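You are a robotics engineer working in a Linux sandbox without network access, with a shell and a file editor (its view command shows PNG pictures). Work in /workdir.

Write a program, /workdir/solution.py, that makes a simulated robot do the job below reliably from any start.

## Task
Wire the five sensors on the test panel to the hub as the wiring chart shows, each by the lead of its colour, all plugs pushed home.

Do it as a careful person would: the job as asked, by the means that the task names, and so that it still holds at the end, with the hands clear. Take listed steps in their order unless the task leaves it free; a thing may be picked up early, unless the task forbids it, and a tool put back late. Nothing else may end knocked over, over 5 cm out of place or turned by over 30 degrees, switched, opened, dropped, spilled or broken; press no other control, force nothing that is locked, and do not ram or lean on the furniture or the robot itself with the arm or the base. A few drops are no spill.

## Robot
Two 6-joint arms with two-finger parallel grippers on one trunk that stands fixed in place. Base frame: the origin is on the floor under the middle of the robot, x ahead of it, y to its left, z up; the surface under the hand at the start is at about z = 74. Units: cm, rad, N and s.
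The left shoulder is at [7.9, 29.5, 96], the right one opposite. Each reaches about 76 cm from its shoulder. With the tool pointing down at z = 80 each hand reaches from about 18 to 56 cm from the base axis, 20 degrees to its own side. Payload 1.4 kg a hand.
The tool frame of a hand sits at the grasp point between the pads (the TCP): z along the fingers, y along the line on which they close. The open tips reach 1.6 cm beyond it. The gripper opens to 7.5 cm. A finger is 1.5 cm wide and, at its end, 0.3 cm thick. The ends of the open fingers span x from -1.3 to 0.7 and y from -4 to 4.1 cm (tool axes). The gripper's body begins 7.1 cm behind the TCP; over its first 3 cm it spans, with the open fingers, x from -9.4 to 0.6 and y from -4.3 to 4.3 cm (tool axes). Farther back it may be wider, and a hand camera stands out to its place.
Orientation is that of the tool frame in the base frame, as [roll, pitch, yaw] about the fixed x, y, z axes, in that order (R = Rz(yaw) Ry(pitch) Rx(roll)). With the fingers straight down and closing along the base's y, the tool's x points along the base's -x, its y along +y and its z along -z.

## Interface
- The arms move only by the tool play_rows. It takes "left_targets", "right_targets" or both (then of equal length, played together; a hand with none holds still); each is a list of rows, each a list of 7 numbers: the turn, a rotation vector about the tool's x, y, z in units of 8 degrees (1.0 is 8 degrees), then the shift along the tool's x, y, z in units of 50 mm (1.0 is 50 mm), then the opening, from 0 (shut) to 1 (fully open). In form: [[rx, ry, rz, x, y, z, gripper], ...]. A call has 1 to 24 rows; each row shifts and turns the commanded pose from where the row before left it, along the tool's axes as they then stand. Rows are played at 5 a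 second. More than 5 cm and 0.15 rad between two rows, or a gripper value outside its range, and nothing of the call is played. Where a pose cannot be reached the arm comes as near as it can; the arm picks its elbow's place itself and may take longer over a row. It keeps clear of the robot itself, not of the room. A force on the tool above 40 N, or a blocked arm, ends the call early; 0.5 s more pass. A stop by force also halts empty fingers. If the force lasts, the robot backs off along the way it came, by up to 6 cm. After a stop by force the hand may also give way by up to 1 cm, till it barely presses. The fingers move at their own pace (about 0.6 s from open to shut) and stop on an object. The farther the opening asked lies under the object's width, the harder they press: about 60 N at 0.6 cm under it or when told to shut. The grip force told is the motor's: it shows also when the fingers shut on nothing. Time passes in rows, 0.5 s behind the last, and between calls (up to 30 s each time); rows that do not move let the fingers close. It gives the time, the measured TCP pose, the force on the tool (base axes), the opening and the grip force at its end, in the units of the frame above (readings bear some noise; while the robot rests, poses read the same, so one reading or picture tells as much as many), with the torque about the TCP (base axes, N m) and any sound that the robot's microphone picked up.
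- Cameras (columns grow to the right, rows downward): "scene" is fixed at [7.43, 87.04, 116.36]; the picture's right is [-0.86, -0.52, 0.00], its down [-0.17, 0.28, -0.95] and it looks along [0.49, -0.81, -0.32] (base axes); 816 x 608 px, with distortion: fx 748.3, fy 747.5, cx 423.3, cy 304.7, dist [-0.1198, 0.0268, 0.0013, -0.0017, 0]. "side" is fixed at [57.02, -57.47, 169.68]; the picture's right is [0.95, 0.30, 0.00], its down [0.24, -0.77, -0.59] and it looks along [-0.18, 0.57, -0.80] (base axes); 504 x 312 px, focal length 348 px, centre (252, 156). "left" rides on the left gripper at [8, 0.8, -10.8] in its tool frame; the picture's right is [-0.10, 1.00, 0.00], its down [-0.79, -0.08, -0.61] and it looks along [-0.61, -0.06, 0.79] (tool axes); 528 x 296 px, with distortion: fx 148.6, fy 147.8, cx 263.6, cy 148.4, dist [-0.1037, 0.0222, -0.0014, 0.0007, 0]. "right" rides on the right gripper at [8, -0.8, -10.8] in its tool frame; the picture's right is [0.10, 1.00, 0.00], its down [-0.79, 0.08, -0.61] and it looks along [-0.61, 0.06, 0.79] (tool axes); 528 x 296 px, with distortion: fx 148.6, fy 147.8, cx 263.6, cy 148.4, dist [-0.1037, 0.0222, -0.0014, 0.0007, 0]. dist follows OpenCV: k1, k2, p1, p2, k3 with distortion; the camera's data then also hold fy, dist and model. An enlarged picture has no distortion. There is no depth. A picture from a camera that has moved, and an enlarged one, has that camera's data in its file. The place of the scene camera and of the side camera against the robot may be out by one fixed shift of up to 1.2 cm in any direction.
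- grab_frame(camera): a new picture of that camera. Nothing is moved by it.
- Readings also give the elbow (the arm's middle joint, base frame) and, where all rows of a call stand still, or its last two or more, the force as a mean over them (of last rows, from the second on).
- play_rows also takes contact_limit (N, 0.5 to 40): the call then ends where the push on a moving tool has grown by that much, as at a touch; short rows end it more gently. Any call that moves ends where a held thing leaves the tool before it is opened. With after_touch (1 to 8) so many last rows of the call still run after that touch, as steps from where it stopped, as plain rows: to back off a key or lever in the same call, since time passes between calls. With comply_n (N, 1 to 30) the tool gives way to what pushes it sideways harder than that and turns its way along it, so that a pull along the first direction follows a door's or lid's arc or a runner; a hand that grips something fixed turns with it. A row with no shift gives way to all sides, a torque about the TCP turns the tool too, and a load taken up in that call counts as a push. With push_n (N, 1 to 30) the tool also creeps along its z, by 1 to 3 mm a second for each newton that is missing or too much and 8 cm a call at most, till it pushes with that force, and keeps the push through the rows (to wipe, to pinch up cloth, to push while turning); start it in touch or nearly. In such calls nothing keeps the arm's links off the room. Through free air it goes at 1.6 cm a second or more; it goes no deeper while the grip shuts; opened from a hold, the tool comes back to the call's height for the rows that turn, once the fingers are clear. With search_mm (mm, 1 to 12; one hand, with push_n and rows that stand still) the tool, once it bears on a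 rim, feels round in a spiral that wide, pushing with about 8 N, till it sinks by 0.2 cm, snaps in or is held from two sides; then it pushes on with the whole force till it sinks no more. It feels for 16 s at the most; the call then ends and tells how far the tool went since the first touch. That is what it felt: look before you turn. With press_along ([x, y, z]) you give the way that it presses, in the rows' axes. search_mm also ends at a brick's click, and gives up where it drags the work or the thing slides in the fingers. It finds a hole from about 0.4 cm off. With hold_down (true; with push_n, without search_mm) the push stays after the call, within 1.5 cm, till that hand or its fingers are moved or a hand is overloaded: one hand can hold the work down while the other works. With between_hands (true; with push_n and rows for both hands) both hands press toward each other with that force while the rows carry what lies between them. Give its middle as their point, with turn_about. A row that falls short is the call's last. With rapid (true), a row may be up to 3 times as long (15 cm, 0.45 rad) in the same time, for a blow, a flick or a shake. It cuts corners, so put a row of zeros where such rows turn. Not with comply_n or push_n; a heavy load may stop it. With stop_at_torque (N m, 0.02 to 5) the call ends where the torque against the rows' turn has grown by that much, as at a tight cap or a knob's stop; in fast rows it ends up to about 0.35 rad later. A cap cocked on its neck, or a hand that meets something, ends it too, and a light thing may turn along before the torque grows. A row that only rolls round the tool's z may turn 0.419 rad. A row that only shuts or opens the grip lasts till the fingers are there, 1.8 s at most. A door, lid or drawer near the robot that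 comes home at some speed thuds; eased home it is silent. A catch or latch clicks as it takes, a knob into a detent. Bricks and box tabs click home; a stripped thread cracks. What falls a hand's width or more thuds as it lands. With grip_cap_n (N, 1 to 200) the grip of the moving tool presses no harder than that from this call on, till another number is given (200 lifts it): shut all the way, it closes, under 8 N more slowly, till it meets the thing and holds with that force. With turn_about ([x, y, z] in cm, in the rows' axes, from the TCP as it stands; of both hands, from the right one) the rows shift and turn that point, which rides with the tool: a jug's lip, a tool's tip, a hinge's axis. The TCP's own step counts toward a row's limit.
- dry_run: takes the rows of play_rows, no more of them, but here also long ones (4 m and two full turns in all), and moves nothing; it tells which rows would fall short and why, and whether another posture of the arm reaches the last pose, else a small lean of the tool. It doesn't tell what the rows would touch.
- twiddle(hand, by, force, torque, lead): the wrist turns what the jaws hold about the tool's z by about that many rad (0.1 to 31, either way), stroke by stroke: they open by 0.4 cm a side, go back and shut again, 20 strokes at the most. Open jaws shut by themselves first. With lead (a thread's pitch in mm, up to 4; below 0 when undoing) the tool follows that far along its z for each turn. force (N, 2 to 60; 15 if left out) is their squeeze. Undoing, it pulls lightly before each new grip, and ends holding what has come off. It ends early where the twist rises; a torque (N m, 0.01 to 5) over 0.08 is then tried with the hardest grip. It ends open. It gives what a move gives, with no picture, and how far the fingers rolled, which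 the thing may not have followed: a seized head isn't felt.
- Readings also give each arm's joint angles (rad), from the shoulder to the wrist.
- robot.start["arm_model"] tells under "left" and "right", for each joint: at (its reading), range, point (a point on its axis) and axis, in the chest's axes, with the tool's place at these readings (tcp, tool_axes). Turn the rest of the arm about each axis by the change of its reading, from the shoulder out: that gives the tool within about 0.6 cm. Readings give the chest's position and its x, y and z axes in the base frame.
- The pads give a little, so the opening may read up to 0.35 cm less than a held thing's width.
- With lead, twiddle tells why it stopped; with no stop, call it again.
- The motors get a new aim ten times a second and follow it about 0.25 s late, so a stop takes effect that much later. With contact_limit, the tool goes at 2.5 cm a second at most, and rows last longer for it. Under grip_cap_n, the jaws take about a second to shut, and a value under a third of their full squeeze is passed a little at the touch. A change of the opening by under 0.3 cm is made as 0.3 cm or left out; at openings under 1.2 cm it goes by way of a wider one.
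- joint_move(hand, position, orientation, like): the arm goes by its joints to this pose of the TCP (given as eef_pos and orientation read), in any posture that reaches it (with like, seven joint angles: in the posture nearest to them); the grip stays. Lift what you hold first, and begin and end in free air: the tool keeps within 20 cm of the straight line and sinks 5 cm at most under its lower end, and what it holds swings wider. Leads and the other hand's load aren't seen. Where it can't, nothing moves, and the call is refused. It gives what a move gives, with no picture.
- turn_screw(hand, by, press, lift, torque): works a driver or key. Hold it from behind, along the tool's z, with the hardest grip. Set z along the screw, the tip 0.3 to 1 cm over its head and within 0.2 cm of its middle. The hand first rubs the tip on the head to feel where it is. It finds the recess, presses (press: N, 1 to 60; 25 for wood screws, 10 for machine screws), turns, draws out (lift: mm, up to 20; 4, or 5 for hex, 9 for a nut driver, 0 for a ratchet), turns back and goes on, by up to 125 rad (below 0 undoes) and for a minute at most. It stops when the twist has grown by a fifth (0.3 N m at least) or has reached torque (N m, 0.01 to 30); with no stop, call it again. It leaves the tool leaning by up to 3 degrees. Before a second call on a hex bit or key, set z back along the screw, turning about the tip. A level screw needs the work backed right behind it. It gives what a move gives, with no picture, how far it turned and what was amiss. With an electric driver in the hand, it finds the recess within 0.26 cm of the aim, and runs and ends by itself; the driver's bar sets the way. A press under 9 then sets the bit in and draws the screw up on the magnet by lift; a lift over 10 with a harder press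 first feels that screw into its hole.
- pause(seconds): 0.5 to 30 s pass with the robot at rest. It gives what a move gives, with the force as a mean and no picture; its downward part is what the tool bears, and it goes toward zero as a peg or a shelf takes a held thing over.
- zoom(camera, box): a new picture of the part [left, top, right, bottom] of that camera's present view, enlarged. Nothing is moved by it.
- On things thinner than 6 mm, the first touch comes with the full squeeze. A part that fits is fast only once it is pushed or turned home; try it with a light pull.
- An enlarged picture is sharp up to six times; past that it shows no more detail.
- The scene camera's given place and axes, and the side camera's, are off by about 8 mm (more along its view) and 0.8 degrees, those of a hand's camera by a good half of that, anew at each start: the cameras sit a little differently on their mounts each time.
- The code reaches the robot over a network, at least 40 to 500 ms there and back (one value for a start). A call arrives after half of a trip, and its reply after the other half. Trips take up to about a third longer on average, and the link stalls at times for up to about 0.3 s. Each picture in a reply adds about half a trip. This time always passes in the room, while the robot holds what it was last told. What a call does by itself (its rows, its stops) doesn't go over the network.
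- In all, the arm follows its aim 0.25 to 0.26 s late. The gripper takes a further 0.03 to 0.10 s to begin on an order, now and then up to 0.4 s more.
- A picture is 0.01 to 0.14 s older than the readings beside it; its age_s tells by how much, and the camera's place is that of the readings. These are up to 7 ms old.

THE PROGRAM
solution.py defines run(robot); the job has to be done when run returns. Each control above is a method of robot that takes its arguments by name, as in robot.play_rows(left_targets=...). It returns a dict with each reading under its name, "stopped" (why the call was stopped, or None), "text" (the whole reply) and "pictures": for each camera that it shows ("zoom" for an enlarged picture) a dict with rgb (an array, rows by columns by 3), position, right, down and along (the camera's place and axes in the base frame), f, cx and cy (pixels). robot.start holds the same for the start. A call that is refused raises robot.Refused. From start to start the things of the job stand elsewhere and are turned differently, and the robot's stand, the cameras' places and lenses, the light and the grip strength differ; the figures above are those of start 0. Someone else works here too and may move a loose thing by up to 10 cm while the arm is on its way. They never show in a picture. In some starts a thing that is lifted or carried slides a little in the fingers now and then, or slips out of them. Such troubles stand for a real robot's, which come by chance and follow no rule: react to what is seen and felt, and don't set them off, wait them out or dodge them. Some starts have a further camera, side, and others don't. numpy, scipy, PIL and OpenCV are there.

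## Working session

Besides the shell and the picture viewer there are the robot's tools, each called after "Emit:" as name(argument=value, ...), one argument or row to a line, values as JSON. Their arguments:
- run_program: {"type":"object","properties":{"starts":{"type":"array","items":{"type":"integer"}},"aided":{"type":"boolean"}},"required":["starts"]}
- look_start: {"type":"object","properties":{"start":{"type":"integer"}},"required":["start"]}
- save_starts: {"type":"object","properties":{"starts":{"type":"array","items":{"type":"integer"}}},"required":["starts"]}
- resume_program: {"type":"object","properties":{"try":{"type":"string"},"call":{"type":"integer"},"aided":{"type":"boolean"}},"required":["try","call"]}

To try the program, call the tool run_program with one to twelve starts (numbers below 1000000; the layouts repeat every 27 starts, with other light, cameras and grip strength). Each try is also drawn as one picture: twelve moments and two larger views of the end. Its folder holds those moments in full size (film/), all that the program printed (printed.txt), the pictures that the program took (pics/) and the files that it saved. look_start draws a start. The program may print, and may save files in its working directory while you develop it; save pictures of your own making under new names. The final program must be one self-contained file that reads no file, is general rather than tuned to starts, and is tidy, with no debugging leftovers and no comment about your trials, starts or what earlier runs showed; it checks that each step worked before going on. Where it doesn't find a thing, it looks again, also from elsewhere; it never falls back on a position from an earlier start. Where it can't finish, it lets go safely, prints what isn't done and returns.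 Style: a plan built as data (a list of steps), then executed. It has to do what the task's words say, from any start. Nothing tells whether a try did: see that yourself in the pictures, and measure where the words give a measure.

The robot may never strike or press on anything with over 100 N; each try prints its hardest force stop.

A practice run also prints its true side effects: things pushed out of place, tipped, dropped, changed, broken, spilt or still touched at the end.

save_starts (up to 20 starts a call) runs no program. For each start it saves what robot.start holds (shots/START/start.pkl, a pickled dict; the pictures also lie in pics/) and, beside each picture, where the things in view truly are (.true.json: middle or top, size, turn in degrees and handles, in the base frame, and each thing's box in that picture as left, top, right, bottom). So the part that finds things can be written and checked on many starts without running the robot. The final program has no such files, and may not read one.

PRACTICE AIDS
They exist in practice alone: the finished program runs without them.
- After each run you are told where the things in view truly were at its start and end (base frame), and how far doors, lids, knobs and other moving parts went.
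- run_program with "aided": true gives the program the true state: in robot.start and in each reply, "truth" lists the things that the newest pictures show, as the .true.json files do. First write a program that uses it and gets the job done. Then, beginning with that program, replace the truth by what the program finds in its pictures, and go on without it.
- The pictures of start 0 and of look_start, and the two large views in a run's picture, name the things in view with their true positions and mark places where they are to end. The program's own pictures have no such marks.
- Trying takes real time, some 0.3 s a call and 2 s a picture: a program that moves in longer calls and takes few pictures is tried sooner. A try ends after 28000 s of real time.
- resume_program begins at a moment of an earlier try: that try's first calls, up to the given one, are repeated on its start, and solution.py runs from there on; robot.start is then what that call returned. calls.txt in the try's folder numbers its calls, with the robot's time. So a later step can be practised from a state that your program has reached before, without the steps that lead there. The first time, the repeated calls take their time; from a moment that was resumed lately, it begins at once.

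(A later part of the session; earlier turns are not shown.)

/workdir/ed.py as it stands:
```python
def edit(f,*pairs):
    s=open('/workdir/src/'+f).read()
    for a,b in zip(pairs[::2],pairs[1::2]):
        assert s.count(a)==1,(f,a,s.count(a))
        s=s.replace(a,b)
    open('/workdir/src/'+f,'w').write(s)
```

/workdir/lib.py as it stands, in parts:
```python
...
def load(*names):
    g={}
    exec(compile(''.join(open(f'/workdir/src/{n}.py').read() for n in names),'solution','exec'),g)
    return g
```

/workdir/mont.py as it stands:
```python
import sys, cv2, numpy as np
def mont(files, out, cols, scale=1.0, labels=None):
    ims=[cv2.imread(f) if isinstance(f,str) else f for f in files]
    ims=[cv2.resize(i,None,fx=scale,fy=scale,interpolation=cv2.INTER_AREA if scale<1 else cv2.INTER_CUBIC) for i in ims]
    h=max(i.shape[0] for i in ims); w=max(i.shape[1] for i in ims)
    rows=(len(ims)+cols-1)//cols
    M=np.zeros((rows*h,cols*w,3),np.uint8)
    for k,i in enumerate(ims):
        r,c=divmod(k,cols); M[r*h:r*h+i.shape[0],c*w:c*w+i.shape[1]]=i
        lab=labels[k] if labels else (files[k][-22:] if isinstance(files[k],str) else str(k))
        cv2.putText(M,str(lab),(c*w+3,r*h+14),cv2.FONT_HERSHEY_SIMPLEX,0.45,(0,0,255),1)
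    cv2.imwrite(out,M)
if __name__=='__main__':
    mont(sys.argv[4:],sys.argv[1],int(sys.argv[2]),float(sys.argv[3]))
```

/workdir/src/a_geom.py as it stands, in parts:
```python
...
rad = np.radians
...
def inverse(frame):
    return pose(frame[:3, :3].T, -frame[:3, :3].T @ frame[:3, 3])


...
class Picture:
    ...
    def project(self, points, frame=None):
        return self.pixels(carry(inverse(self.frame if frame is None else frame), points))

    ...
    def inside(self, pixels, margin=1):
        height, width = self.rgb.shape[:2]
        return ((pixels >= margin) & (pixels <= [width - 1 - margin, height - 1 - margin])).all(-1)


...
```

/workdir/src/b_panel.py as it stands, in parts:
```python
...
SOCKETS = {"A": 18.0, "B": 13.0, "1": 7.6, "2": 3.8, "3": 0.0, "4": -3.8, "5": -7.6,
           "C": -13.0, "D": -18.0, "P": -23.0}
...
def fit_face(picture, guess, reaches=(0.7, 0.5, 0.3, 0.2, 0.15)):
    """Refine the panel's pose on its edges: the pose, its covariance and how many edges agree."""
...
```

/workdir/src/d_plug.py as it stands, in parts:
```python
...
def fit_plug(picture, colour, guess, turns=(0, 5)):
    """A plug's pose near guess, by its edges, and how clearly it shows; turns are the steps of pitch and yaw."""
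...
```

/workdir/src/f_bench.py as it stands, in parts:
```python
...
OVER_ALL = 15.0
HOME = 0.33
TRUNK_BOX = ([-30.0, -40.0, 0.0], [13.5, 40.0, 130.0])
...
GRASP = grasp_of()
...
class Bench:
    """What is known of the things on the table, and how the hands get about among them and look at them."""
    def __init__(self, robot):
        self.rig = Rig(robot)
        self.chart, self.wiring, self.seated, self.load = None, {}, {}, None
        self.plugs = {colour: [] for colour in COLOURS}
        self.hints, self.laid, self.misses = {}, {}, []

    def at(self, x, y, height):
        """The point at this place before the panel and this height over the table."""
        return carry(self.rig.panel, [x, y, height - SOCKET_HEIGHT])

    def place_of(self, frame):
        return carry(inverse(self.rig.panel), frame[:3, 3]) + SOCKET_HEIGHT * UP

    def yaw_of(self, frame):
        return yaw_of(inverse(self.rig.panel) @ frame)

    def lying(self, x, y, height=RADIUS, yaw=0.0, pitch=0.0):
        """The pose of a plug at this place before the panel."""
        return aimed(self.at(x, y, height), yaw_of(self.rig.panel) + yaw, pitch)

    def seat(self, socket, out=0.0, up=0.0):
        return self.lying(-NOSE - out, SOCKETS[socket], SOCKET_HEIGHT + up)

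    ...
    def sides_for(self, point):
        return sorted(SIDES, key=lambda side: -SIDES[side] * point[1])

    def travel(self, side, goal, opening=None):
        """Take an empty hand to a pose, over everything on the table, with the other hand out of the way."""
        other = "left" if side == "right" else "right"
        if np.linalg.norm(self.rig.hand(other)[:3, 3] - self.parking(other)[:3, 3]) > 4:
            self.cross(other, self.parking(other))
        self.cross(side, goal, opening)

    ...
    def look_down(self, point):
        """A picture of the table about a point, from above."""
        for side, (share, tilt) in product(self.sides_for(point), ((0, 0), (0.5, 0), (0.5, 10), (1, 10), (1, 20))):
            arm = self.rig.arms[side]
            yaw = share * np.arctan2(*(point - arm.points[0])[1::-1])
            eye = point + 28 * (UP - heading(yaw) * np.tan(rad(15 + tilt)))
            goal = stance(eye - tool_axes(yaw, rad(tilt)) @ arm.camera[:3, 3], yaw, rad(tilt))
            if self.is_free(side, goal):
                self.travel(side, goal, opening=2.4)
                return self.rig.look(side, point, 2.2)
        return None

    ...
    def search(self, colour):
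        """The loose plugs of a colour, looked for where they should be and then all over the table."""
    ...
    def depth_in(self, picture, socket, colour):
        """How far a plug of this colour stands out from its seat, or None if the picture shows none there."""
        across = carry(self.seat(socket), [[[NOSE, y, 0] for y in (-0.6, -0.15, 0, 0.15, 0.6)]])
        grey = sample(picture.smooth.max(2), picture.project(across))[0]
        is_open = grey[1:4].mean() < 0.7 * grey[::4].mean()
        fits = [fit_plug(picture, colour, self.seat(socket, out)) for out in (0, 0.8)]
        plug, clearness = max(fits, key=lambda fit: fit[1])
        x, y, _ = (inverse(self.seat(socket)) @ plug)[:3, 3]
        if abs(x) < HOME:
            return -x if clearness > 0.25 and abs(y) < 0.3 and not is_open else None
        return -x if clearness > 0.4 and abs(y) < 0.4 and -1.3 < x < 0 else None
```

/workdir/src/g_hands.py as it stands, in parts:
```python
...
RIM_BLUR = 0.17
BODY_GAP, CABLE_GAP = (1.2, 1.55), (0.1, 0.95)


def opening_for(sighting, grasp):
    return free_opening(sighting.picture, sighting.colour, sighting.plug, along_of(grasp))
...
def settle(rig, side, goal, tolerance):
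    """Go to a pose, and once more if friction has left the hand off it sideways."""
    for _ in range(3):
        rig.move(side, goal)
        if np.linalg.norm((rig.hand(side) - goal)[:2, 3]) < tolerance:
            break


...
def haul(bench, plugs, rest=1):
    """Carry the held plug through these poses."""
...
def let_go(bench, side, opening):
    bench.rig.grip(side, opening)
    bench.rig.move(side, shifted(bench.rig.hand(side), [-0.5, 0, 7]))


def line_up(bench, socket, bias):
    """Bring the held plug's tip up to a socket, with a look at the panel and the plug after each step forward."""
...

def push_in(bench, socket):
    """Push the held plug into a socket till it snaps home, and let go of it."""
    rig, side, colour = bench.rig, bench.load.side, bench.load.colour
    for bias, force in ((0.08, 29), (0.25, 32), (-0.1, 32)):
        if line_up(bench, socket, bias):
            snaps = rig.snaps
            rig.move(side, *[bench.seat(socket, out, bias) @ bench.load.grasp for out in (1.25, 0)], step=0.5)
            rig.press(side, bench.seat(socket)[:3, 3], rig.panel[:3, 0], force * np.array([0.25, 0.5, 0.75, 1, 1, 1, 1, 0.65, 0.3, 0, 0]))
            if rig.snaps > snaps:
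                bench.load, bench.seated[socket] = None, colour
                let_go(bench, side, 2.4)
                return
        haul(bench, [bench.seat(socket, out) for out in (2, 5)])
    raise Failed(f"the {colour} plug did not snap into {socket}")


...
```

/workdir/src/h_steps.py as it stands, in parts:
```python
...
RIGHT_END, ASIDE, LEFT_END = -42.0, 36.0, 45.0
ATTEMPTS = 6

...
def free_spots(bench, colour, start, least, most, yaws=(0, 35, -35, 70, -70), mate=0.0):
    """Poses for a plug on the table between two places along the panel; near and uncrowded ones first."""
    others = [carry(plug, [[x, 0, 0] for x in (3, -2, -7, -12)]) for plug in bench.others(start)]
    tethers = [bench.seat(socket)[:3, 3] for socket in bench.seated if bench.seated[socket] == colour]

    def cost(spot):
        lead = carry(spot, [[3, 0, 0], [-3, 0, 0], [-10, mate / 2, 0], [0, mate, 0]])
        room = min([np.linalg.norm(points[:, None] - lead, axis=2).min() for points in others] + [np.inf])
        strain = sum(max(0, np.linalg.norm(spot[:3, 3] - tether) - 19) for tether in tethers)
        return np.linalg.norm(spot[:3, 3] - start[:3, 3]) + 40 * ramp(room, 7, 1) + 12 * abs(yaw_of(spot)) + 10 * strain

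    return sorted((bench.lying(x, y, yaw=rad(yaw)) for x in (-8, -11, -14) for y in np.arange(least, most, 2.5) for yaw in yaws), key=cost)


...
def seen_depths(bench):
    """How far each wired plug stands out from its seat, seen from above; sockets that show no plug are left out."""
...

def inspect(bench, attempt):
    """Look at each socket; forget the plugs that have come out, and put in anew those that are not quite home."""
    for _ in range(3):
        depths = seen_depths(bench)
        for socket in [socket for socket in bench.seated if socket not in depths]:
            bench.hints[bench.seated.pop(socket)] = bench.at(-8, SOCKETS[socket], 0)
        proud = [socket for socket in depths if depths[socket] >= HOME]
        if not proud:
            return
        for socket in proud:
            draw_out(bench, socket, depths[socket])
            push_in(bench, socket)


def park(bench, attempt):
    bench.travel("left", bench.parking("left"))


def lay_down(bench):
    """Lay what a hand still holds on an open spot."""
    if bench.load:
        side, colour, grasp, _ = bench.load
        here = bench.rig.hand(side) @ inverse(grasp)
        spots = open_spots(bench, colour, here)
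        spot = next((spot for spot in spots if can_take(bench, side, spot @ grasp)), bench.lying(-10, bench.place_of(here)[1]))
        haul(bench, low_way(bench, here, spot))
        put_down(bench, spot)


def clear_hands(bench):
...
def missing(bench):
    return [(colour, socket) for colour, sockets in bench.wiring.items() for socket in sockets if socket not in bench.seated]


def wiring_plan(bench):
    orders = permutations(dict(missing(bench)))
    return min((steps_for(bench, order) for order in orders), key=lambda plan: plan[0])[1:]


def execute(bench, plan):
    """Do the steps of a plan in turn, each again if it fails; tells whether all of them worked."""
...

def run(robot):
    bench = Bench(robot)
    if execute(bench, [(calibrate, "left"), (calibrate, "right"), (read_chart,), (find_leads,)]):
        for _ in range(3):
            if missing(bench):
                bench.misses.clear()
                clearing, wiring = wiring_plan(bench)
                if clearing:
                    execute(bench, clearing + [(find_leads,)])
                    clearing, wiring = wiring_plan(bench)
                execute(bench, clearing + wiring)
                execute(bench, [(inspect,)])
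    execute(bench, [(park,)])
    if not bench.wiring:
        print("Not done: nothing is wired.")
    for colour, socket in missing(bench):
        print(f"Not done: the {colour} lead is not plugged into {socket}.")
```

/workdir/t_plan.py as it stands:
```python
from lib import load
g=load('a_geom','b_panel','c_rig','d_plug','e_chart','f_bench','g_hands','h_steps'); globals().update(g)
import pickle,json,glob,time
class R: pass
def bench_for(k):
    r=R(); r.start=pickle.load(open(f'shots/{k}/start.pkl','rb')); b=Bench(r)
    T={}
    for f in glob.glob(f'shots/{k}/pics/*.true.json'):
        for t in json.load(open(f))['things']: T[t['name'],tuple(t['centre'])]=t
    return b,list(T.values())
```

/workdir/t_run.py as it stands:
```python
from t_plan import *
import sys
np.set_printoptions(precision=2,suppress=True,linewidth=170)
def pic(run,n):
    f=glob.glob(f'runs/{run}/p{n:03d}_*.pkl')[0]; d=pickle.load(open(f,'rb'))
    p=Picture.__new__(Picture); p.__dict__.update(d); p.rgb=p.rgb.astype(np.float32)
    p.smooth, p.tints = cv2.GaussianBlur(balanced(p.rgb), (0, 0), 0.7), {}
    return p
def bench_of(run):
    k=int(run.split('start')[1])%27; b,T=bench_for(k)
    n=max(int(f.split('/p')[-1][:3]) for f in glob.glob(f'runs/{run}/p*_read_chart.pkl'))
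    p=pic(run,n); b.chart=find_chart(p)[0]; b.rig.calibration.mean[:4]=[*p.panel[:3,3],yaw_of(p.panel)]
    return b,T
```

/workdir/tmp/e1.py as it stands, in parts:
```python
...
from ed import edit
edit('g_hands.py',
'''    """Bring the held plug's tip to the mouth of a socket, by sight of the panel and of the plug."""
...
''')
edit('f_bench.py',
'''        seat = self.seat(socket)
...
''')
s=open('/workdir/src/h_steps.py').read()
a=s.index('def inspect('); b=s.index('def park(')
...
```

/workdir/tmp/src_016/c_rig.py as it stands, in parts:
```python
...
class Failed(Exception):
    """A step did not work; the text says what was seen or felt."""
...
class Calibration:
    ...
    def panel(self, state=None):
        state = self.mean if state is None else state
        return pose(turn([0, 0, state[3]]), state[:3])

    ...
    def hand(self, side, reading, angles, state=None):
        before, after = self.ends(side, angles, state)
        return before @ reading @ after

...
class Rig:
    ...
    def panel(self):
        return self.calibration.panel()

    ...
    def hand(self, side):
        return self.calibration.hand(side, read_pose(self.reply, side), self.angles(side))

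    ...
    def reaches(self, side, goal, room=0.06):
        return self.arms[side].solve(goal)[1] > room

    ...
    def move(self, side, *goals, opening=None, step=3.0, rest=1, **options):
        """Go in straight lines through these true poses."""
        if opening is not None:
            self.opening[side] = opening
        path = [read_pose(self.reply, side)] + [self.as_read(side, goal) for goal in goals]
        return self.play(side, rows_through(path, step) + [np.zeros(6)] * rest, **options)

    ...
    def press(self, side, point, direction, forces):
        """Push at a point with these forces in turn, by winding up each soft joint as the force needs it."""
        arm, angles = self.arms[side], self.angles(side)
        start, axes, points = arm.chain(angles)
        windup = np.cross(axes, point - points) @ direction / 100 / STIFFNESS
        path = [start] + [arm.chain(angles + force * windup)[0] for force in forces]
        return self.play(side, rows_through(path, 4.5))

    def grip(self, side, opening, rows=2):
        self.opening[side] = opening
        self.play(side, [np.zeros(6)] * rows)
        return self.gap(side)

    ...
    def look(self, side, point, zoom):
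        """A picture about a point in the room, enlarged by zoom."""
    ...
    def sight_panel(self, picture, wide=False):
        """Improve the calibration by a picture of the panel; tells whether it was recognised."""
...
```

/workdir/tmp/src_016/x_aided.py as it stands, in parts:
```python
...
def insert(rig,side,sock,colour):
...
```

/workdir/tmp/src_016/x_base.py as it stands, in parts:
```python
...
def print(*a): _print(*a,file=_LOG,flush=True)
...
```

```bash
cd /workdir && python3 t_snap.py '023*' | tail -10; grep -h "depth" runs/023*/out.txt | awk '$5=="None" || $5>0.17 || $5<-0.17' | head -20; grep -n "depth" runs/023_start315/out.txt | head -4; awk '/== plug_in yellow A/,/== plug_in yellow 2/' runs/023_start315/out.txt | tail -22 | cut -c1-260
```

```text
  bias -0.2 0 lined 0 snap 0
  bias 0.08 121 lined 121 snap 116
  bias 0.25 5 lined 5 snap 4
  bias -0.1 1 lined 1 snap 0
   moves 3:112/117 4:4/4
   side left:54/58 right:62/63
   socket 1:11/12 2:12/12 3:12/12 4:12/12 5:11/12 A:10/13 B:12/12 C:12/12 D:12/12 P:12/12
   run start309:10/10 start310:10/10 start311:9/10 start312:10/11 start313:9/10 start314:10/10 start315:9/10 start316:10/10 start317:10/10 start318:9/10 start319:10/10 start320:10/10
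   z -2:3/3 -1:20/21 0:49/51 1:40/42 2:4/4
   y -3:1/1 -2:6/7 -1:25/25 0:56/57 1:23/25 2:4/4 3:1/2
   depth 165 5 orange -0.19
   depth 172 A yellow 0.24
402:   depth 172 B orange -0.0
403:   depth 172 1 green 0.0
404:   depth 172 A yellow 0.24
407:   depth 173 D purple -0.0
   held 157 [-0.22 -0.01  0.13] 0.71
  [396 t=602.4 play_rows l n=2 ] [49.77, 21.01, 78.23] F=[0.2, 1.0, -0.8] gap=1.37  ['stops so far: 8']
   held 158 [-0.26 -0.01  0.15] 0.73
   lined True 0.08 [-1.83  0.26  0.11]
  [398 t=605.0 play_rows l n=6 ] [50.63, 20.87, 78.37] F=[-6.4, 0.6, 5.1] gap=1.37  ['stops so far: 8']
  [399 t=607.5 play_rows l n=20 ] [50.47, 20.78, 78.56] F=[-2.3, 0.9, -1.2] gap=1.37 stopped in row 9 (left hand): the arm was blocked; the commanded pose is now the measured one ['stops so far: 9', 'stopped in row 9 (left hand): the arm was blocked; the comma
  [400 t=609.1 play_rows l n=4 ] [47.98, 20.96, 77.83] F=[-0.5, 0.4, -0.7] gap=1.37  ['stops so far: 9']
  [401 t=610.4 play_rows l n=2 ] [47.23, 20.97, 78.4] F=[1.0, 0.0, -1.4] gap=1.37  ['stops so far: 9']
   held 159 [-0.07 -0.03  0.05] 0.74
  [403 t=612.1 play_rows l n=2 ] [48.6, 20.49, 79.02] F=[0.9, 0.4, 0.2] gap=1.37  ['stops so far: 9']
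   held 160 [-0.22 -0.02  0.12] 0.74
  [405 t=613.9 play_rows l n=2 ] [48.87, 20.64, 78.28] F=[-1.5, -0.6, -0.1] gap=1.37  ['stops so far: 9']
   held 161 [-0.22 -0.01  0.12] 0.73
  [407 t=615.6 play_rows l n=2 ] [49.85, 20.9, 78.38] F=[-1.0, 0.1, 0.1] gap=1.37  ['stops so far: 9']
   NO SIGHT 162
   held 162 [-0.22 -0.01  0.12] 0.74
   lined True 0.25 [-1.68  0.12  0.25]
  [409 t=618.1 play_rows l n=5 ] [50.6, 20.9, 78.3] F=[-4.8, 0.4, 1.9] gap=1.37  ['stops so far: 9']
  [410 t=620.6 play_rows l n=21 ] [51.15, 20.74, 78.34] F=[0.1, -0.6, -3.3] gap=1.37 stopped in row 9 (left hand): the arm was blocked; the commanded pose is now the measured one ['heard: snap', 'stops so far: 10', 'stopped in row 9 (left hand): the arm was bl
  [411 t=622.0 play_rows l n=2 ] [51.62, 20.81, 78.45] F=[0.85, -0.02, -0.21] gap=2.38  ['stops so far: 10']
  [412 t=623.6 play_rows l n=4 ] [51.27, 20.85, 85.47] F=[-0.4, -0.3, -0.7] gap=2.38  ['stops so far: 10']
== plug_in yellow 2 1 0 call 412 real 1440
```

```bash
cd /workdir && awk '/== plug_in yellow A/,/== plug_in yellow 2/' runs/023_start312/out.txt | grep -v "^  \[.*n=2 \]" | cut -c1-200 | sed "s/\['stops so far: [0-9]*'\]//" | head -75
```

```text
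== plug_in yellow A 1 0 call 333 real 1050
  [334 t=401.5 play_rows l n=16 ] [38.44, 46.02, 91.43] F=[-1.34, 0.14, -0.46] gap=2.38  
   saw 135 yellow [([-18.2, 43.9, 0.8], 27), ([-14.0, 35.6, 0.8], 10)]
  [338 t=404.4 play_rows l n=10 ] [41.9, 31.09, 83.99] F=[0.5, -0.2, 0.1] gap=2.98  
  [340 t=406.1 play_rows l n=5 ] [39.32, 42.44, 81.43] F=[0.0, -0.7, 0.6] gap=2.98  
   placed 140 yellow [0.12 0.04 0.  ] pitch 0 clear 0.67  None
  [343 t=407.8 play_rows l n=3 ] [40.11, 42.84, 77.15] F=[0.0, 0.2, -0.2] gap=2.98  
  [345 t=411.4 play_rows l n=12 {'contact_limit': 5}] [39.63, 42.51, 74.81] F=[-0.3, 0.2, 1.1] gap=2.98 stopped in row 10 (left hand): the force on the tool changed by as much as was asked; the comman
  [346 t=412.8 play_rows l n=3 ] [39.61, 42.54, 74.81] F=[0.36, 0.28, -0.06] gap=1.38  
  [347 t=414.1 play_rows l n=4 ] [39.24, 42.4, 77.49] F=[-0.2, 0.4, -0.2] gap=1.38  
   took left [0] open 3.0 [ 0.06  0.   -0.07] pitch 0
  [348 t=417.3 play_rows l n=13 ] [47.2, 25.41, 81.91] F=[-2.7, 0.0, -0.1] gap=1.38  
  [349 t=418.5 play_rows l n=3 ] [47.47, 25.43, 78.45] F=[0.4, 0.3, 0.4] gap=1.38  
   held 141 [-0.07 -0.01  0.08] 0.70
   held 142 [-0.07 -0.01  0.08] 0.71
   NO SIGHT 143
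   held 143 [ 0.   -0.01  0.05] 0.72
   held 144 [-0.15 -0.01  0.12] 0.73
   lined True 0.08 [-1.91 -0.15 -0.05]
  [357 t=424.2 play_rows l n=6 ] [50.41, 25.51, 78.26] F=[-5.1, 0.6, 3.6] gap=1.38  
  [358 t=426.5 play_rows l n=20 ] [50.64, 25.31, 78.55] F=[-1.8, -1.3, -1.7] gap=1.38 stopped in row 9 (left hand): the arm was blocked; the commanded pose is now the measured one ['stops so far: 6', 
  [359 t=427.9 play_rows l n=4 ] [47.06, 25.7, 77.8] F=[0.8, 0.5, -0.6] gap=1.38  
   held 145 [-0.11 -0.01  0.12] 0.72
   held 146 [-0.11 -0.01  0.12] 0.73
   held 147 [-0.11 -0.01  0.12] 0.73
   held 148 [-0.15 -0.01  0.12] 0.73
   lined True 0.25 [-1.72 -0.16  0.17]
  [368 t=434.4 play_rows l n=5 ] [50.41, 25.49, 78.42] F=[-5.2, -0.6, 2.9] gap=1.38  
  [369 t=436.6 play_rows l n=21 ] [50.71, 25.27, 78.74] F=[-1.8, -0.2, -2.3] gap=1.38 stopped in row 9 (left hand): the arm was blocked; the commanded pose is now the measured one ['stops so far: 7', 
  [370 t=437.9 play_rows l n=4 ] [46.95, 25.64, 77.73] F=[0.5, -0.4, -0.7] gap=1.38  
   held 149 [-0.07 -0.02  0.13] 0.74
   held 150 [-0.15 -0.01  0.15] 0.74
   held 151 [-0.11 -0.01  0.12] 0.75
   held 152 [-0.22 -0.01  0.18] 0.75
   lined True -0.1 [-1.75 -0.31 -0.15]
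  [379 t=444.3 play_rows l n=5 ] [50.26, 25.47, 77.37] F=[-1.9, 0.1, 0.3] gap=1.38  
  [380 t=446.5 play_rows l n=21 ] [49.87, 25.23, 79.11] F=[-2.5, 1.1, 1.7] gap=1.38 stopped in row 9 (left hand): the arm was blocked; the commanded pose is now the measured one ['stops so far: 8', 's
  [381 t=447.9 play_rows l n=4 ] [47.51, 25.68, 76.31] F=[0.9, -0.1, -1.0] gap=1.38  
!! FAILED the yellow plug did not snap into A
  [383 t=450.0 play_rows l n=7 ] [45.52, 25.47, 82.12] F=[-0.7, -0.6, 0.1] gap=1.38  
  [384 t=451.4 play_rows l n=4 ] [45.35, 25.46, 76.18] F=[-0.5, 0.2, -0.6] gap=1.38  
  [385 t=454.1 play_rows l n=11 {'contact_limit': 5}] [46.08, 25.35, 75.02] F=[-1.0, -0.1, 1.8] gap=1.38  
  [387 t=456.7 play_rows l n=4 ] [44.99, 25.32, 81.03] F=[0.0, -0.3, -1.8] gap=2.98  
   put ([-8.0, 18.0, 0.8], -1)
  [389 t=459.2 play_rows l n=4 ] [44.38, 25.34, 87.95] F=[-0.4, 0.3, -0.1] gap=3.78  
== plug_in yellow A 1 1 call 389 real 1232
  [390 t=461.6 play_rows l n=9 ] [46.22, 24.66, 91.87] F=[-1.19, 0.1, -0.28] gap=2.38  
   saw 153 yellow [([-7.4, 18.2, 0.8], -4)]
   saw 155 yellow [([-16.4, 34.8, 0.8], 64), ([-7.4, 18.1, 0.8], -3)]
  [397 t=465.8 play_rows l n=10 ] [46.74, 37.37, 84.51] F=[0.4, 0.0, 0.4] gap=2.98  
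  [399 t=467.7 play_rows l n=6 ] [46.0, 25.61, 81.65] F=[-0.1, 0.3, 0.1] gap=2.98  
   placed 160 yellow [ 0.   -0.08  0.  ] pitch 0 clear 0.67  None
  [402 t=469.4 play_rows l n=3 ] [46.04, 25.41, 77.03] F=[1.1, 0.8, 0.7] gap=2.98  
  [403 t=471.9 play_rows l n=12 {'contact_limit': 5}] [46.01, 25.34, 74.84] F=[-0.3, 0.4, 0.8] gap=2.98 stopped in row 10 (left hand): the force on the tool changed by as much as was asked; the comman
  [404 t=473.3 play_rows l n=3 ] [46.02, 25.33, 74.85] F=[0.59, -0.08, 0.42] gap=1.38  
  [405 t=474.7 play_rows l n=4 ] [45.58, 25.44, 77.34] F=[0.7, 0.1, 0.0] gap=1.38  
   took left [0] open 3.0 [-0.01  0.   -0.07] pitch -0
  [406 t=476.5 play_rows l n=6 ] [47.28, 25.4, 81.95] F=[-0.4, -0.8, 0.8] gap=1.38  
  [407 t=477.6 play_rows l n=3 ] [47.41, 25.44, 78.35] F=[2.1, -0.8, 0.0] gap=1.38  
   held 161 [-0.22  0.01  0.2 ] 0.70
   held 162 [-0.19  0.01  0.18] 0.70
   held 163 [-0.22  0.01  0.2 ] 0.70
   held 164 [-0.15  0.    0.18] 0.72
   lined True 0.08 [-1.69 -0.06  0.01]
  [415 t=482.9 play_rows l n=5 ] [50.41, 25.51, 78.23] F=[-3.6, -0.7, 3.1] gap=1.38  
  [416 t=485.3 play_rows l n=20 ] [51.13, 25.26, 78.39] F=[1.5, 0.0, -5.2] gap=1.38 stopped in row 10 (left hand): the arm was blocked; the commanded pose is now the measured one ['heard: snap', 'stop
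  [418 t=487.7 play_rows l n=4 ] [50.82, 25.44, 85.38] F=[0.5, -0.3, -0.7] gap=2.38  
== plug_in yellow 2 1 0 call 418 real 1320
```

```bash
cd /workdir && cat > t_press.py <<'E'
import re,glob,sys,collections,numpy as np
R=[]
for f in sorted(sum([glob.glob(f'runs/{p}/out.txt') for p in sys.argv[1:]],[])):
    L=open(f).read().split('\n')
    for i,l in enumerate(L):
        if l.startswith('== plug_in'): cur=l.split()[3]
        m=re.search(r'lined True (\S+) \[(.*)\]',l)
        if m and 'play_rows' in L[i+1] and 'play_rows' in L[i+2]:
            g=lambda s:(np.array(eval(re.search(r'\] (\[.*?\]) F',s)[1])),np.array(eval(re.search(r'F=(\[.*?\])',s)[1])))
            (a,Fa),(b,Fb)=g(L[i+1]),g(L[i+2]); n=int(re.search(r'n=(\d+)',L[i+2])[1]); st=re.search(r'stopped in row (\d+) \(\w+ hand\): (.{14})',L[i+2])
            R.append(dict(f=f.split('/')[1],s=cur,side=L[i+2].split()[3],bias=float(m[1]),a=a,Fa=Fa,b=b,n=n,stop=st and (int(st[1]),st[2]),snap='snap' in L[i+2],snap0='snap' in L[i+1]))
C=collections.Counter((r['n'],r['stop'],r['snap']) for r in R)
for k,v in sorted(C.items(),key=str): print(k,v)
np.set_printoptions(precision=2,suppress=True)
for r in R:
    if not r['snap']: print(r['f'],r['s'],r['side'],r['bias'],r['a'],r['Fa'],r['b']-r['a'],r['n'],r['stop'])
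d=np.array([r['b']-r['a'] for r in R if r['snap']]); print(np.percentile(d,[1,10,50,90,99],axis=0))
E
python3 t_press.py '023*' '022*'
```

```text
(14, (3, 'the force on t'), False) 1
(18, (10, 'the arm was bl'), False) 2
(18, (10, 'the arm was bl'), True) 3
(18, (11, 'the arm was bl'), False) 1
(18, (11, 'the arm was bl'), True) 16
(18, (12, 'the arm was bl'), False) 1
(18, (12, 'the arm was bl'), True) 9
(18, None, False) 3
(18, None, True) 61
(19, (10, 'the arm was bl'), True) 1
(19, (11, 'the arm was bl'), True) 1
(20, (10, 'the arm was bl'), False) 4
(20, (10, 'the arm was bl'), True) 107
(20, (10, 'the force on t'), True) 1
(20, (11, 'the arm was bl'), True) 24
(20, (12, 'the arm was bl'), True) 3
(20, (9, 'the arm was bl'), False) 5
(20, (9, 'the arm was bl'), True) 7
(20, None, True) 3
(21, (9, 'the arm was bl'), False) 2
(21, (9, 'the arm was bl'), True) 5
022_start133 P r 0.08 [ 45.12 -25.59  78.14] [-2.3 -0.3 -0.2] [-0.68  0.13  0.53] 20 (10, 'the arm was bl')
022_start133 C r 0.25 [ 45.61 -15.75  78.16] [-1.7 -0.3  0.1] [-0.38  0.03  1.07] 20 (9, 'the arm was bl')
022_start133 C r -0.1 [ 45.58 -15.67  77.61] [-2.6  0.2  0.5] [-0.46 -0.05  0.91] 20 (9, 'the arm was bl')
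022_start241 C r 0.08 [ 45.47 -15.81  77.49] [-7.8 -0.4 -1. ] [-0.41 -0.48  0.5 ] 20 (10, 'the arm was bl')
022_start241 4 l 0.08 [45.68 -6.32 78.38] [-1.9 -0.5  0.8] [-0.01  0.01 -0.07] 18 None
022_start302 C r 0.08 [ 50.52 -15.79  75.51] [-9.7 -0.8  3.8] [-0.04 -0.04 -0.12] 18 None
022_start302 C r 0.25 [ 50.5  -15.78  75.54] [-8.7 -0.8  3. ] [-0.01 -0.03 -0.04] 18 None
022_start305 1 l 0.08 [44.65  4.12 79.64] [-3.4 -0.7  0.4] [-1.17  1.17 -0.53] 18 (11, 'the arm was bl')
022_start305 2 l 0.08 [44.81  0.24 79.64] [-4.2  0.2  0.2] [-0.96  1.19 -0.39] 18 (12, 'the arm was bl')
022_start305 5 r 0.08 [45.97 -9.9  78.7 ] [-31.5  -1.2  22. ] [-0.2  -0.26 -0.03] 14 (3, 'the force on t')
022_start308 P r 0.08 [ 45.27 -30.59  78.48] [-6.  -0.1  3.2] [-0.81 -0.24  0.96] 20 (9, 'the arm was bl')
022_start308 4 r 0.08 [ 45.52 -11.2   78.58] [-2.2 -0.5 -0.1] [-1.65 -0.95 -0.55] 18 (10, 'the arm was bl')
023_start311 A l 0.08 [45.09 20.58 78.13] [-2.4  0.  -0.2] [-0.84  0.08  0.31] 20 (10, 'the arm was bl')
023_start312 A l 0.08 [50.41 25.51 78.26] [-5.1  0.6  3.6] [ 0.23 -0.2   0.29] 20 (9, 'the arm was bl')
023_start312 A l 0.25 [50.41 25.49 78.42] [-5.2 -0.6  2.9] [ 0.3  -0.22  0.32] 21 (9, 'the arm was bl')
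023_start312 A l -0.1 [50.26 25.47 77.37] [-1.9  0.1  0.3] [-0.39 -0.24  1.74] 21 (9, 'the arm was bl')
023_start313 5 r 0.08 [ 50.33 -20.28  78.56] [-5.6  0.4  3.5] [0.64 0.05 0.17] 20 (10, 'the arm was bl')
023_start315 A l 0.08 [50.63 20.87 78.37] [-6.4  0.6  5.1] [-0.16 -0.09  0.19] 20 (9, 'the arm was bl')
023_start318 1 l 0.08 [45.36 10.01 78.35] [-1.5 -1.5  0.7] [-1.36  0.65 -0.31] 18 (10, 'the arm was bl')
[[ 0.66 -0.23 -0.12]
 [ 0.73 -0.11 -0.06]
 [ 0.82  0.    0.03]
 [ 0.87  0.14  0.12]
 [ 0.91  0.22  0.27]]
```

```bash
cd /workdir && ls runs/023_start315 | grep -E '^p1(6[2-9]|7[0-2]).*png' | tr '\n' ' '; cat > t_d.py <<'E'
from t_run import *
from mont import mont
run,s,c=sys.argv[1:4]; ims=[];names=[]
b,_=bench_for(int(run.split('start')[1])%27)
for n in map(int,sys.argv[4:]):
    p=pic(run,n); seen,_,sup=fit_face(p,inverse(p.frame)@p.panel)
    if sup>30: p.frame=p.panel@inverse(seen)
    b.rig.calibration.mean[:4]=[*p.panel[:3,3],yaw_of(p.panel)]
    u=p.project(b.seat(s,-1.5)[:3,3]).astype(int)
    if not p.inside(u,10): continue
    P,cl=max([fit_plug(p,c,b.seat(s,o)) for o in (0,.8)],key=lambda f:f[1]); print(n,sup,'%.2f'%cl,(inverse(b.seat(s))@P)[:3,3])
    im=cv2.copyMakeBorder(np.clip(p.rgb,0,255).astype(np.uint8)[...,::-1],100,100,100,100,0)[u[1]+50:u[1]+150,u[0]+50:u[0]+150]
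    ims.append(cv2.resize(im,(300,300),interpolation=cv2.INTER_CUBIC)); names.append(str(n))
mont(ims,'tmp/a.png',4,1.0,names)
E
python3 t_d.py 023_start315 A yellow 163 164 165 166 167 168 169 170 171 172; awk '/== plug_in yellow 2/,/== inspect/' runs/023_start315/out.txt | cut -c1-150
```

```text
p162_line_up.png p163_look_down.png p164_sightings.png p165_size_up.png p166_size_up.png p167_size_up.png p168_line_up.png p169_line_up.png p170_line_up.png p171_line_up.png p172_seen_depths.png 163 0 0.71 [-0.56 -0.16  0.  ]
172 93 0.69 [-0.19 -0.08  0.  ]
== plug_in yellow 2 1 0 call 412 real 1440
  [413 t=626.2 play_rows l n=9 ] [45.07, 33.79, 90.55] F=[-1.01, -0.1, -0.19] gap=2.38  ['stops so far: 10']
   saw 163 yellow [([-9.6, 34.9, 0.8], 55)]
  [416 t=630.9 play_rows l n=14 ] [34.1, 43.42, 84.28] F=[-0.6, -0.3, 0.2] gap=2.98  ['stops so far: 10']
  [418 t=633.3 play_rows l n=6 ] [44.12, 37.5, 81.86] F=[-1.1, -0.5, 0.5] gap=2.98  ['stops so far: 10']
  [420 t=635.0 pause r n=0 {'seconds': 0.5}] [29.8, -41.8, 95.9] F=[-0.17, -0.06, 0.1] gap=2.38  ['stops so far: 10']
   NO SIGHT 166
   placed 167 yellow [-0.13  0.    0.  ] pitch 0 clear 0.69  None
  [423 t=637.7 play_rows l n=3 ] [44.28, 36.86, 77.68] F=[0.2, -0.5, 1.1] gap=2.98  ['stops so far: 10']
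  [424 t=640.9 play_rows l n=13 {'contact_limit': 5}] [43.98, 37.01, 75.19] F=[0.1, 0.0, 1.2] gap=2.98 stopped in row 12 (left hand): the force on the
  [425 t=642.5 play_rows l n=3 ] [43.74, 37.11, 75.19] F=[-0.25, -0.16, 0.49] gap=1.39  ['stops so far: 10']
  [426 t=644.1 play_rows l n=4 ] [44.1, 37.02, 77.83] F=[0.6, -0.6, 0.0] gap=1.39  ['stops so far: 10']
   took left [0] open 3.0 [-0.14  0.   -0.07] pitch -0
  [427 t=648.5 play_rows l n=18 ] [47.55, 6.91, 82.24] F=[-1.6, 0.5, 0.7] gap=1.39  ['stops so far: 10']
  [428 t=649.9 play_rows l n=3 ] [47.85, 6.5, 78.79] F=[-0.4, 0.3, -0.1] gap=1.39  ['stops so far: 10']
   held 168 [-0.07 -0.02  0.2 ] 0.70
  [430 t=651.7 play_rows l n=2 ] [48.32, 6.89, 78.16] F=[-1.6, 0.4, 0.7] gap=1.39  ['stops so far: 10']
   held 169 [-0.07 -0.02  0.18] 0.70
  [432 t=653.4 play_rows l n=2 ] [49.64, 6.87, 78.4] F=[-0.5, -0.1, -0.6] gap=1.39  ['stops so far: 10']
   held 170 [-0.07 -0.02  0.18] 0.73
  [434 t=655.2 play_rows l n=2 ] [50.12, 6.81, 78.37] F=[-0.6, 0.1, -0.5] gap=1.39  ['stops so far: 10']
   held 171 [-0.04 -0.02  0.18] 0.74
   lined True 0.08 [-1.7  -0.04  0.1 ]
  [436 t=657.8 play_rows l n=6 ] [50.79, 6.96, 78.44] F=[-5.9, 0.7, 4.1] gap=1.39  ['stops so far: 10']
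  [437 t=660.6 play_rows l n=20 ] [51.54, 6.89, 78.44] F=[1.6, 0.3, -3.2] gap=1.39 stopped in row 11 (left hand): the arm was blocked; the commanded p
  [438 t=662.2 play_rows l n=2 ] [52.3, 6.81, 78.67] F=[-0.18, -0.22, 0.64] gap=2.38  ['stops so far: 11']
  [439 t=663.8 play_rows l n=4 ] [51.94, 7.11, 85.37] F=[-0.4, -0.8, -1.3] gap=2.38  ['stops so far: 11']
== inspect 0 call 439 real 1540
```

View /workdir/tmp/a.png

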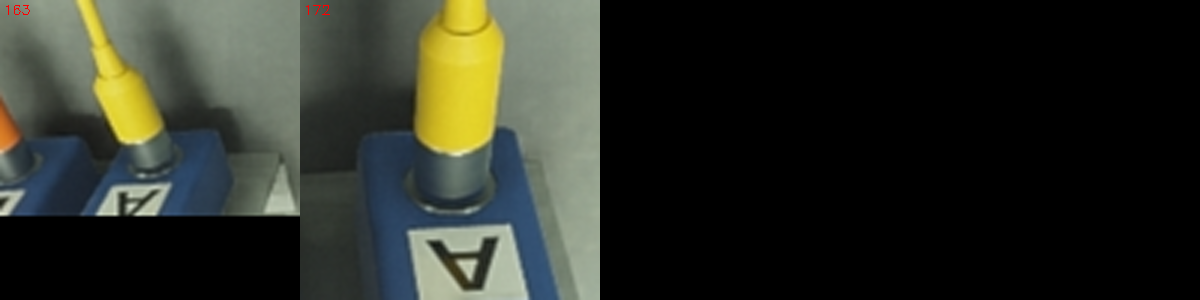

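```bash
cd /workdir && cat > tmp/e2.py <<'E'
import sys; sys.path.insert(0,'/workdir')
from ed import edit
s=open('/workdir/src/g_hands.py').read()
a=s.index('def push_in(')
s=s[:a]+'''def press_home(bench, side, socket):
    """Push at a gripped plug, harder each time, till it has gone the whole stroke or goes no deeper."""
    rig = bench.rig
    depths = [bench.place_of(rig.hand(side))[0]]
    for force in (29, 32, 34):
        rig.press(side, bench.seat(socket)[:3, 3], rig.panel[:3, 0], force * PRESS_PROFILE)
        depths.append(bench.place_of(rig.hand(side))[0])
        if depths[-1] - depths[0] > STROKE or depths[-1] - depths[-2] < 0.08:
            return


def push_in(bench, socket):
    """Push the held plug into a socket till it snaps home, and let go of it."""
    rig, side, colour = bench.rig, bench.load.side, bench.load.colour
    for bias in (0.08, 0.25, -0.1):
        if line_up(bench, socket, bias):
            snaps = rig.snaps
            rig.move(side, *[bench.seat(socket, out, bias) @ bench.load.grasp for out in (1.25, 0)], step=0.5)
            press_home(bench, side, socket)
            if rig.snaps > snaps:
                bench.load, bench.seated[socket] = None, colour
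                let_go(bench, side, 2.4)
                return
        haul(bench, [bench.seat(socket, out) for out in (2, 5)])
    raise Failed(f"the {colour} plug did not snap into {socket}")
'''
open('/workdir/src/g_hands.py','w').write(s)
edit('g_hands.py','''BODY_GAP, CABLE_GAP = (1.2, 1.55), (0.1, 0.95)
''','''BODY_GAP, CABLE_GAP = (1.2, 1.55), (0.1, 0.95)
STROKE = 0.76
PRESS_PROFILE = np.array([0.25, 0.5, 0.75, 1, 1, 1, 1, 0.65, 0.3, 0, 0])
''')
edit('f_bench.py',
'HOME = 0.33','HOME = 0.18',
'        if abs(x) < HOME:\n','        if abs(x) < 0.33:\n',
'''        self.hints, self.laid, self.misses = {}, {}, []
''','''        self.hints, self.laid, self.misses = {}, {}, []
        self.proud, self.overview = {}, None
''',
'''                return self.rig.look(side, point, 2.2)
''','''                self.overview = self.rig.look(side, point, 2.2)
                return self.overview
''')
s=open('/workdir/src/h_steps.py').read()
a=s.index('def inspect('); b=s.index('def park(')
s=s[:a]+'''def inspect(bench, attempt):
    """Look at each socket; forget the plugs that have come out, and note those that are not quite home."""
    depths = seen_depths(bench)
    for socket in [socket for socket in bench.seated if socket not in depths]:
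        bench.hints[bench.seated.pop(socket)] = bench.at(-8, SOCKETS[socket], 0)
    bench.proud = {socket: depth for socket, depth in depths.items() if depth >= HOME}


def press_again(bench, socket, attempt):
    """Grip a plug that stands out from its socket and push it home."""
    rig = bench.rig

    def over(height):
        return bench.seat(socket, bench.proud[socket], height) @ GRASP

    side = max(bench.sides_for(over(0)[:3, 3]), key=lambda side: rig.reaches(side, over(0), 0.1))
    bench.travel(side, over(7), 2.6)
    for height in (4.5, 2.3):
        rig.sight_panel(rig.look(side, over(0)[:3, 3], 2.5))
        settle(rig, side, over(height), 0.2)
    rig.move(side, over(0), step=0.3, contact_limit=10)
    gap = rig.grip(side, 0, rows=3)
    if not BODY_GAP[0] < gap < BODY_GAP[1]:
        raise Failed(f"the fingers closed to {gap:.1f} cm on the plug in {socket}")
    press_home(bench, side, socket)
    let_go(bench, side, 2.4)


'''+s[b:]
a=s.index('def run(')
s=s[:a]+'''def run(robot):
    bench = Bench(robot)
    is_ready = execute(bench, [(calibrate, "left"), (calibrate, "right"), (read_chart,), (find_leads,)])
    for _ in range(ROUNDS):
        if not is_ready or not (missing(bench) or bench.proud):
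            break
        bench.misses.clear()
        execute(bench, [(press_again, socket) for socket in bench.proud])
        clearing, wiring = wiring_plan(bench)
        if clearing:
            execute(bench, clearing + [(find_leads,)])
            clearing, wiring = wiring_plan(bench)
        execute(bench, clearing + wiring)
        execute(bench, [(inspect,)])
    execute(bench, [(park,)])
    if not bench.wiring:
        print("Not done: nothing is wired.")
    for colour, socket in missing(bench):
        print(f"Not done: the {colour} lead is not plugged into {socket}.")
    for socket in bench.proud:
        print(f"Not done: the plug in {socket} is not quite home.")
'''
open('/workdir/src/h_steps.py','w').write(s)
edit('h_steps.py','ATTEMPTS = 6','TETHER = 30.0\nATTEMPTS, ROUNDS = 6, 4',
'''    return sorted((bench.lying(x, y, yaw=rad(yaw)) for x in (-8, -11, -14) for y in np.arange(least, most, 2.5) for yaw in yaws), key=cost)
''','''    spots = [bench.lying(x, y, yaw=rad(yaw)) for x in (-8, -11, -14) for y in np.arange(least, most, 2.5) for yaw in yaws]
    return sorted((spot for spot in spots if all(np.linalg.norm(spot[:3, 3] - tether) < TETHER for tether in tethers)), key=cost)
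''')
E
python3 tmp/e2.py; grep -h "put (" runs/0{19,20,21,23}*/out.txt | wc -l; cat > t_teth.py <<'E'
import re,glob,ast,numpy as np
S=dict(A=18,B=13,C=-13,D=-18,P=-23,**{'1':7.6,'2':3.8,'3':0,'4':-3.8,'5':-7.6})
first=dict(D='3',C='1',B='5',**{'4':'P','2':'A'})
for f in sorted(glob.glob('runs/0[12][0139]*/out.txt')):
    if f<'runs/019': continue
    for s in re.split(r'\n== ',open(f).read()):
        w=s.split()
        if w[0]=='plug_in' and w[2] in first:
            for m in re.findall(r'put (\(.*\))',s):
                p=ast.literal_eval(m); print(f[5:-8],w[1:4],p,round(np.hypot(p[0][0]+2.2,p[0][1]-S[first[w[2]]])), re.search(r'saw \d+ \w+ (.*)',s)[1])
E
python3 t_teth.py
```

```text
91
019_start0 ['orange', 'B', '1'] ([-14.0, 5.0, 0.8], 0) 17 [([-18.3, 6.5, 0.8], 84)]
019_start12 ['orange', 'B', '1'] ([-14.0, 5.1, 0.7], -1) 17 [([-14.9, 6.4, 0.8], 64)]
019_start18 ['orange', 'B', '1'] ([-14.0, 5.0, 0.8], -2) 17 [([-16.2, 8.8, 0.8], 78)]
019_start18 ['green', 'C', '1'] ([-14.0, 20.5, 0.8], 33) 17 [([-9.3, 23.9, 0.8], 52)]
020_start116 ['orange', 'B', '1'] ([-13.9, 4.9, 0.8], 37) 17 [([-15.0, 9.5, 0.8], 77)]
020_start123 ['orange', 'B', '1'] ([-14.0, 5.0, 0.8], -2) 17 [([-17.0, 7.3, 0.8], 74)]
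020_start123 ['green', 'C', '1'] ([-8.0, 18.0, 0.8], -2) 12 [([-9.0, 24.4, 0.8], 54)]
020_start127 ['green', 'C', '1'] ([-11.0, 18.0, 0.7], 1) 14 [([-7.3, 22.0, 0.8], 43)]
020_start128 ['yellow', '2', '1'] ([-8.0, 23.0, 0.8], 0) 8 [([-7.6, 33.7, 0.8], 44)]
020_start129 ['orange', 'B', '1'] ([-14.0, 5.0, 0.8], 0) 17 [([-18.0, 10.5, 0.8], 91)]
020_start133 ['purple', 'D', '1'] ([-8.0, 5.0, 0.8], 0) 8 [([-5.7, -3.8, 0.8], -67)]
021_start133 ['purple', 'D', '1'] ([-8.0, 5.0, 0.8], 0) 8 [([-6.0, -6.1, 0.8], -21)]
021_start133 ['yellow', '2', '1'] ([-8.0, 23.0, 0.8], 0) 8 [([-7.8, 34.6, 0.8], 49)]
021_start192 ['black', '4', '-1'] ([-8.0, -4.5, 0.8], 0) 19 [([-5.9, -16.8, 0.8], 23), ([-3.9, -21.9, 0.8], 23)]
021_start192 ['purple', 'D', '1'] ([-8.0, 5.0, 0.8], 0) 8 [([-3.8, 8.5, 0.8], 12)]
021_start192 ['orange', 'B', '1'] ([-14.0, 4.9, 0.7], 0) 17 [([-15.9, 9.2, 0.8], 78)]
021_start194 ['orange', 'B', '1'] ([-11.0, 7.5, 0.8], 1) 17 [([-16.2, 10.8, 0.8], 84)]
021_start194 ['green', 'C', '1'] ([-11.0, 18.0, 0.8], 1) 14 [([-8.0, 23.7, 0.8], 52)]
021_start205 ['yellow', '2', '1'] ([-8.0, 23.0, 0.8], 1) 8 [([-10.8, 34.8, 0.8], 61)]
021_start211 ['purple', 'D', '1'] ([-8.0, 5.0, 0.8], 0) 8 [([-6.4, 14.9, 0.8], 43)]
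021_start211 ['green', 'C', '1'] ([-8.0, 18.0, 0.8], 0) 12 [([-8.9, 24.0, 0.8], 54)]
021_start211 ['yellow', '2', '1'] ([-8.0, 23.0, 0.8], 0) 8 [([-10.2, 34.9, 0.8], 57)]
021_start214 ['purple', 'D', '1'] ([-8.0, 5.0, 0.8], 0) 8 [([-5.4, -4.7, 0.8], -7)]
023_start309 ['orange', 'B', '1'] ([-14.0, 5.1, 0.8], -1) 17 [([-15.3, 6.8, 0.8], 67)]
023_start315 ['orange', 'B', '1'] ([-14.0, 5.0, 0.8], -2) 17 [([-15.7, 6.6, 0.8], 68)]
023_start315 ['green', 'C', '1'] ([-14.0, 20.5, 0.8], 33) 17 [([-9.2, 24.2, 0.8], 54)]
023_start318 ['orange', 'B', '1'] ([-13.9, 5.1, 0.8], 0) 17 [([-16.4, 7.0, 0.8], 73)]
```

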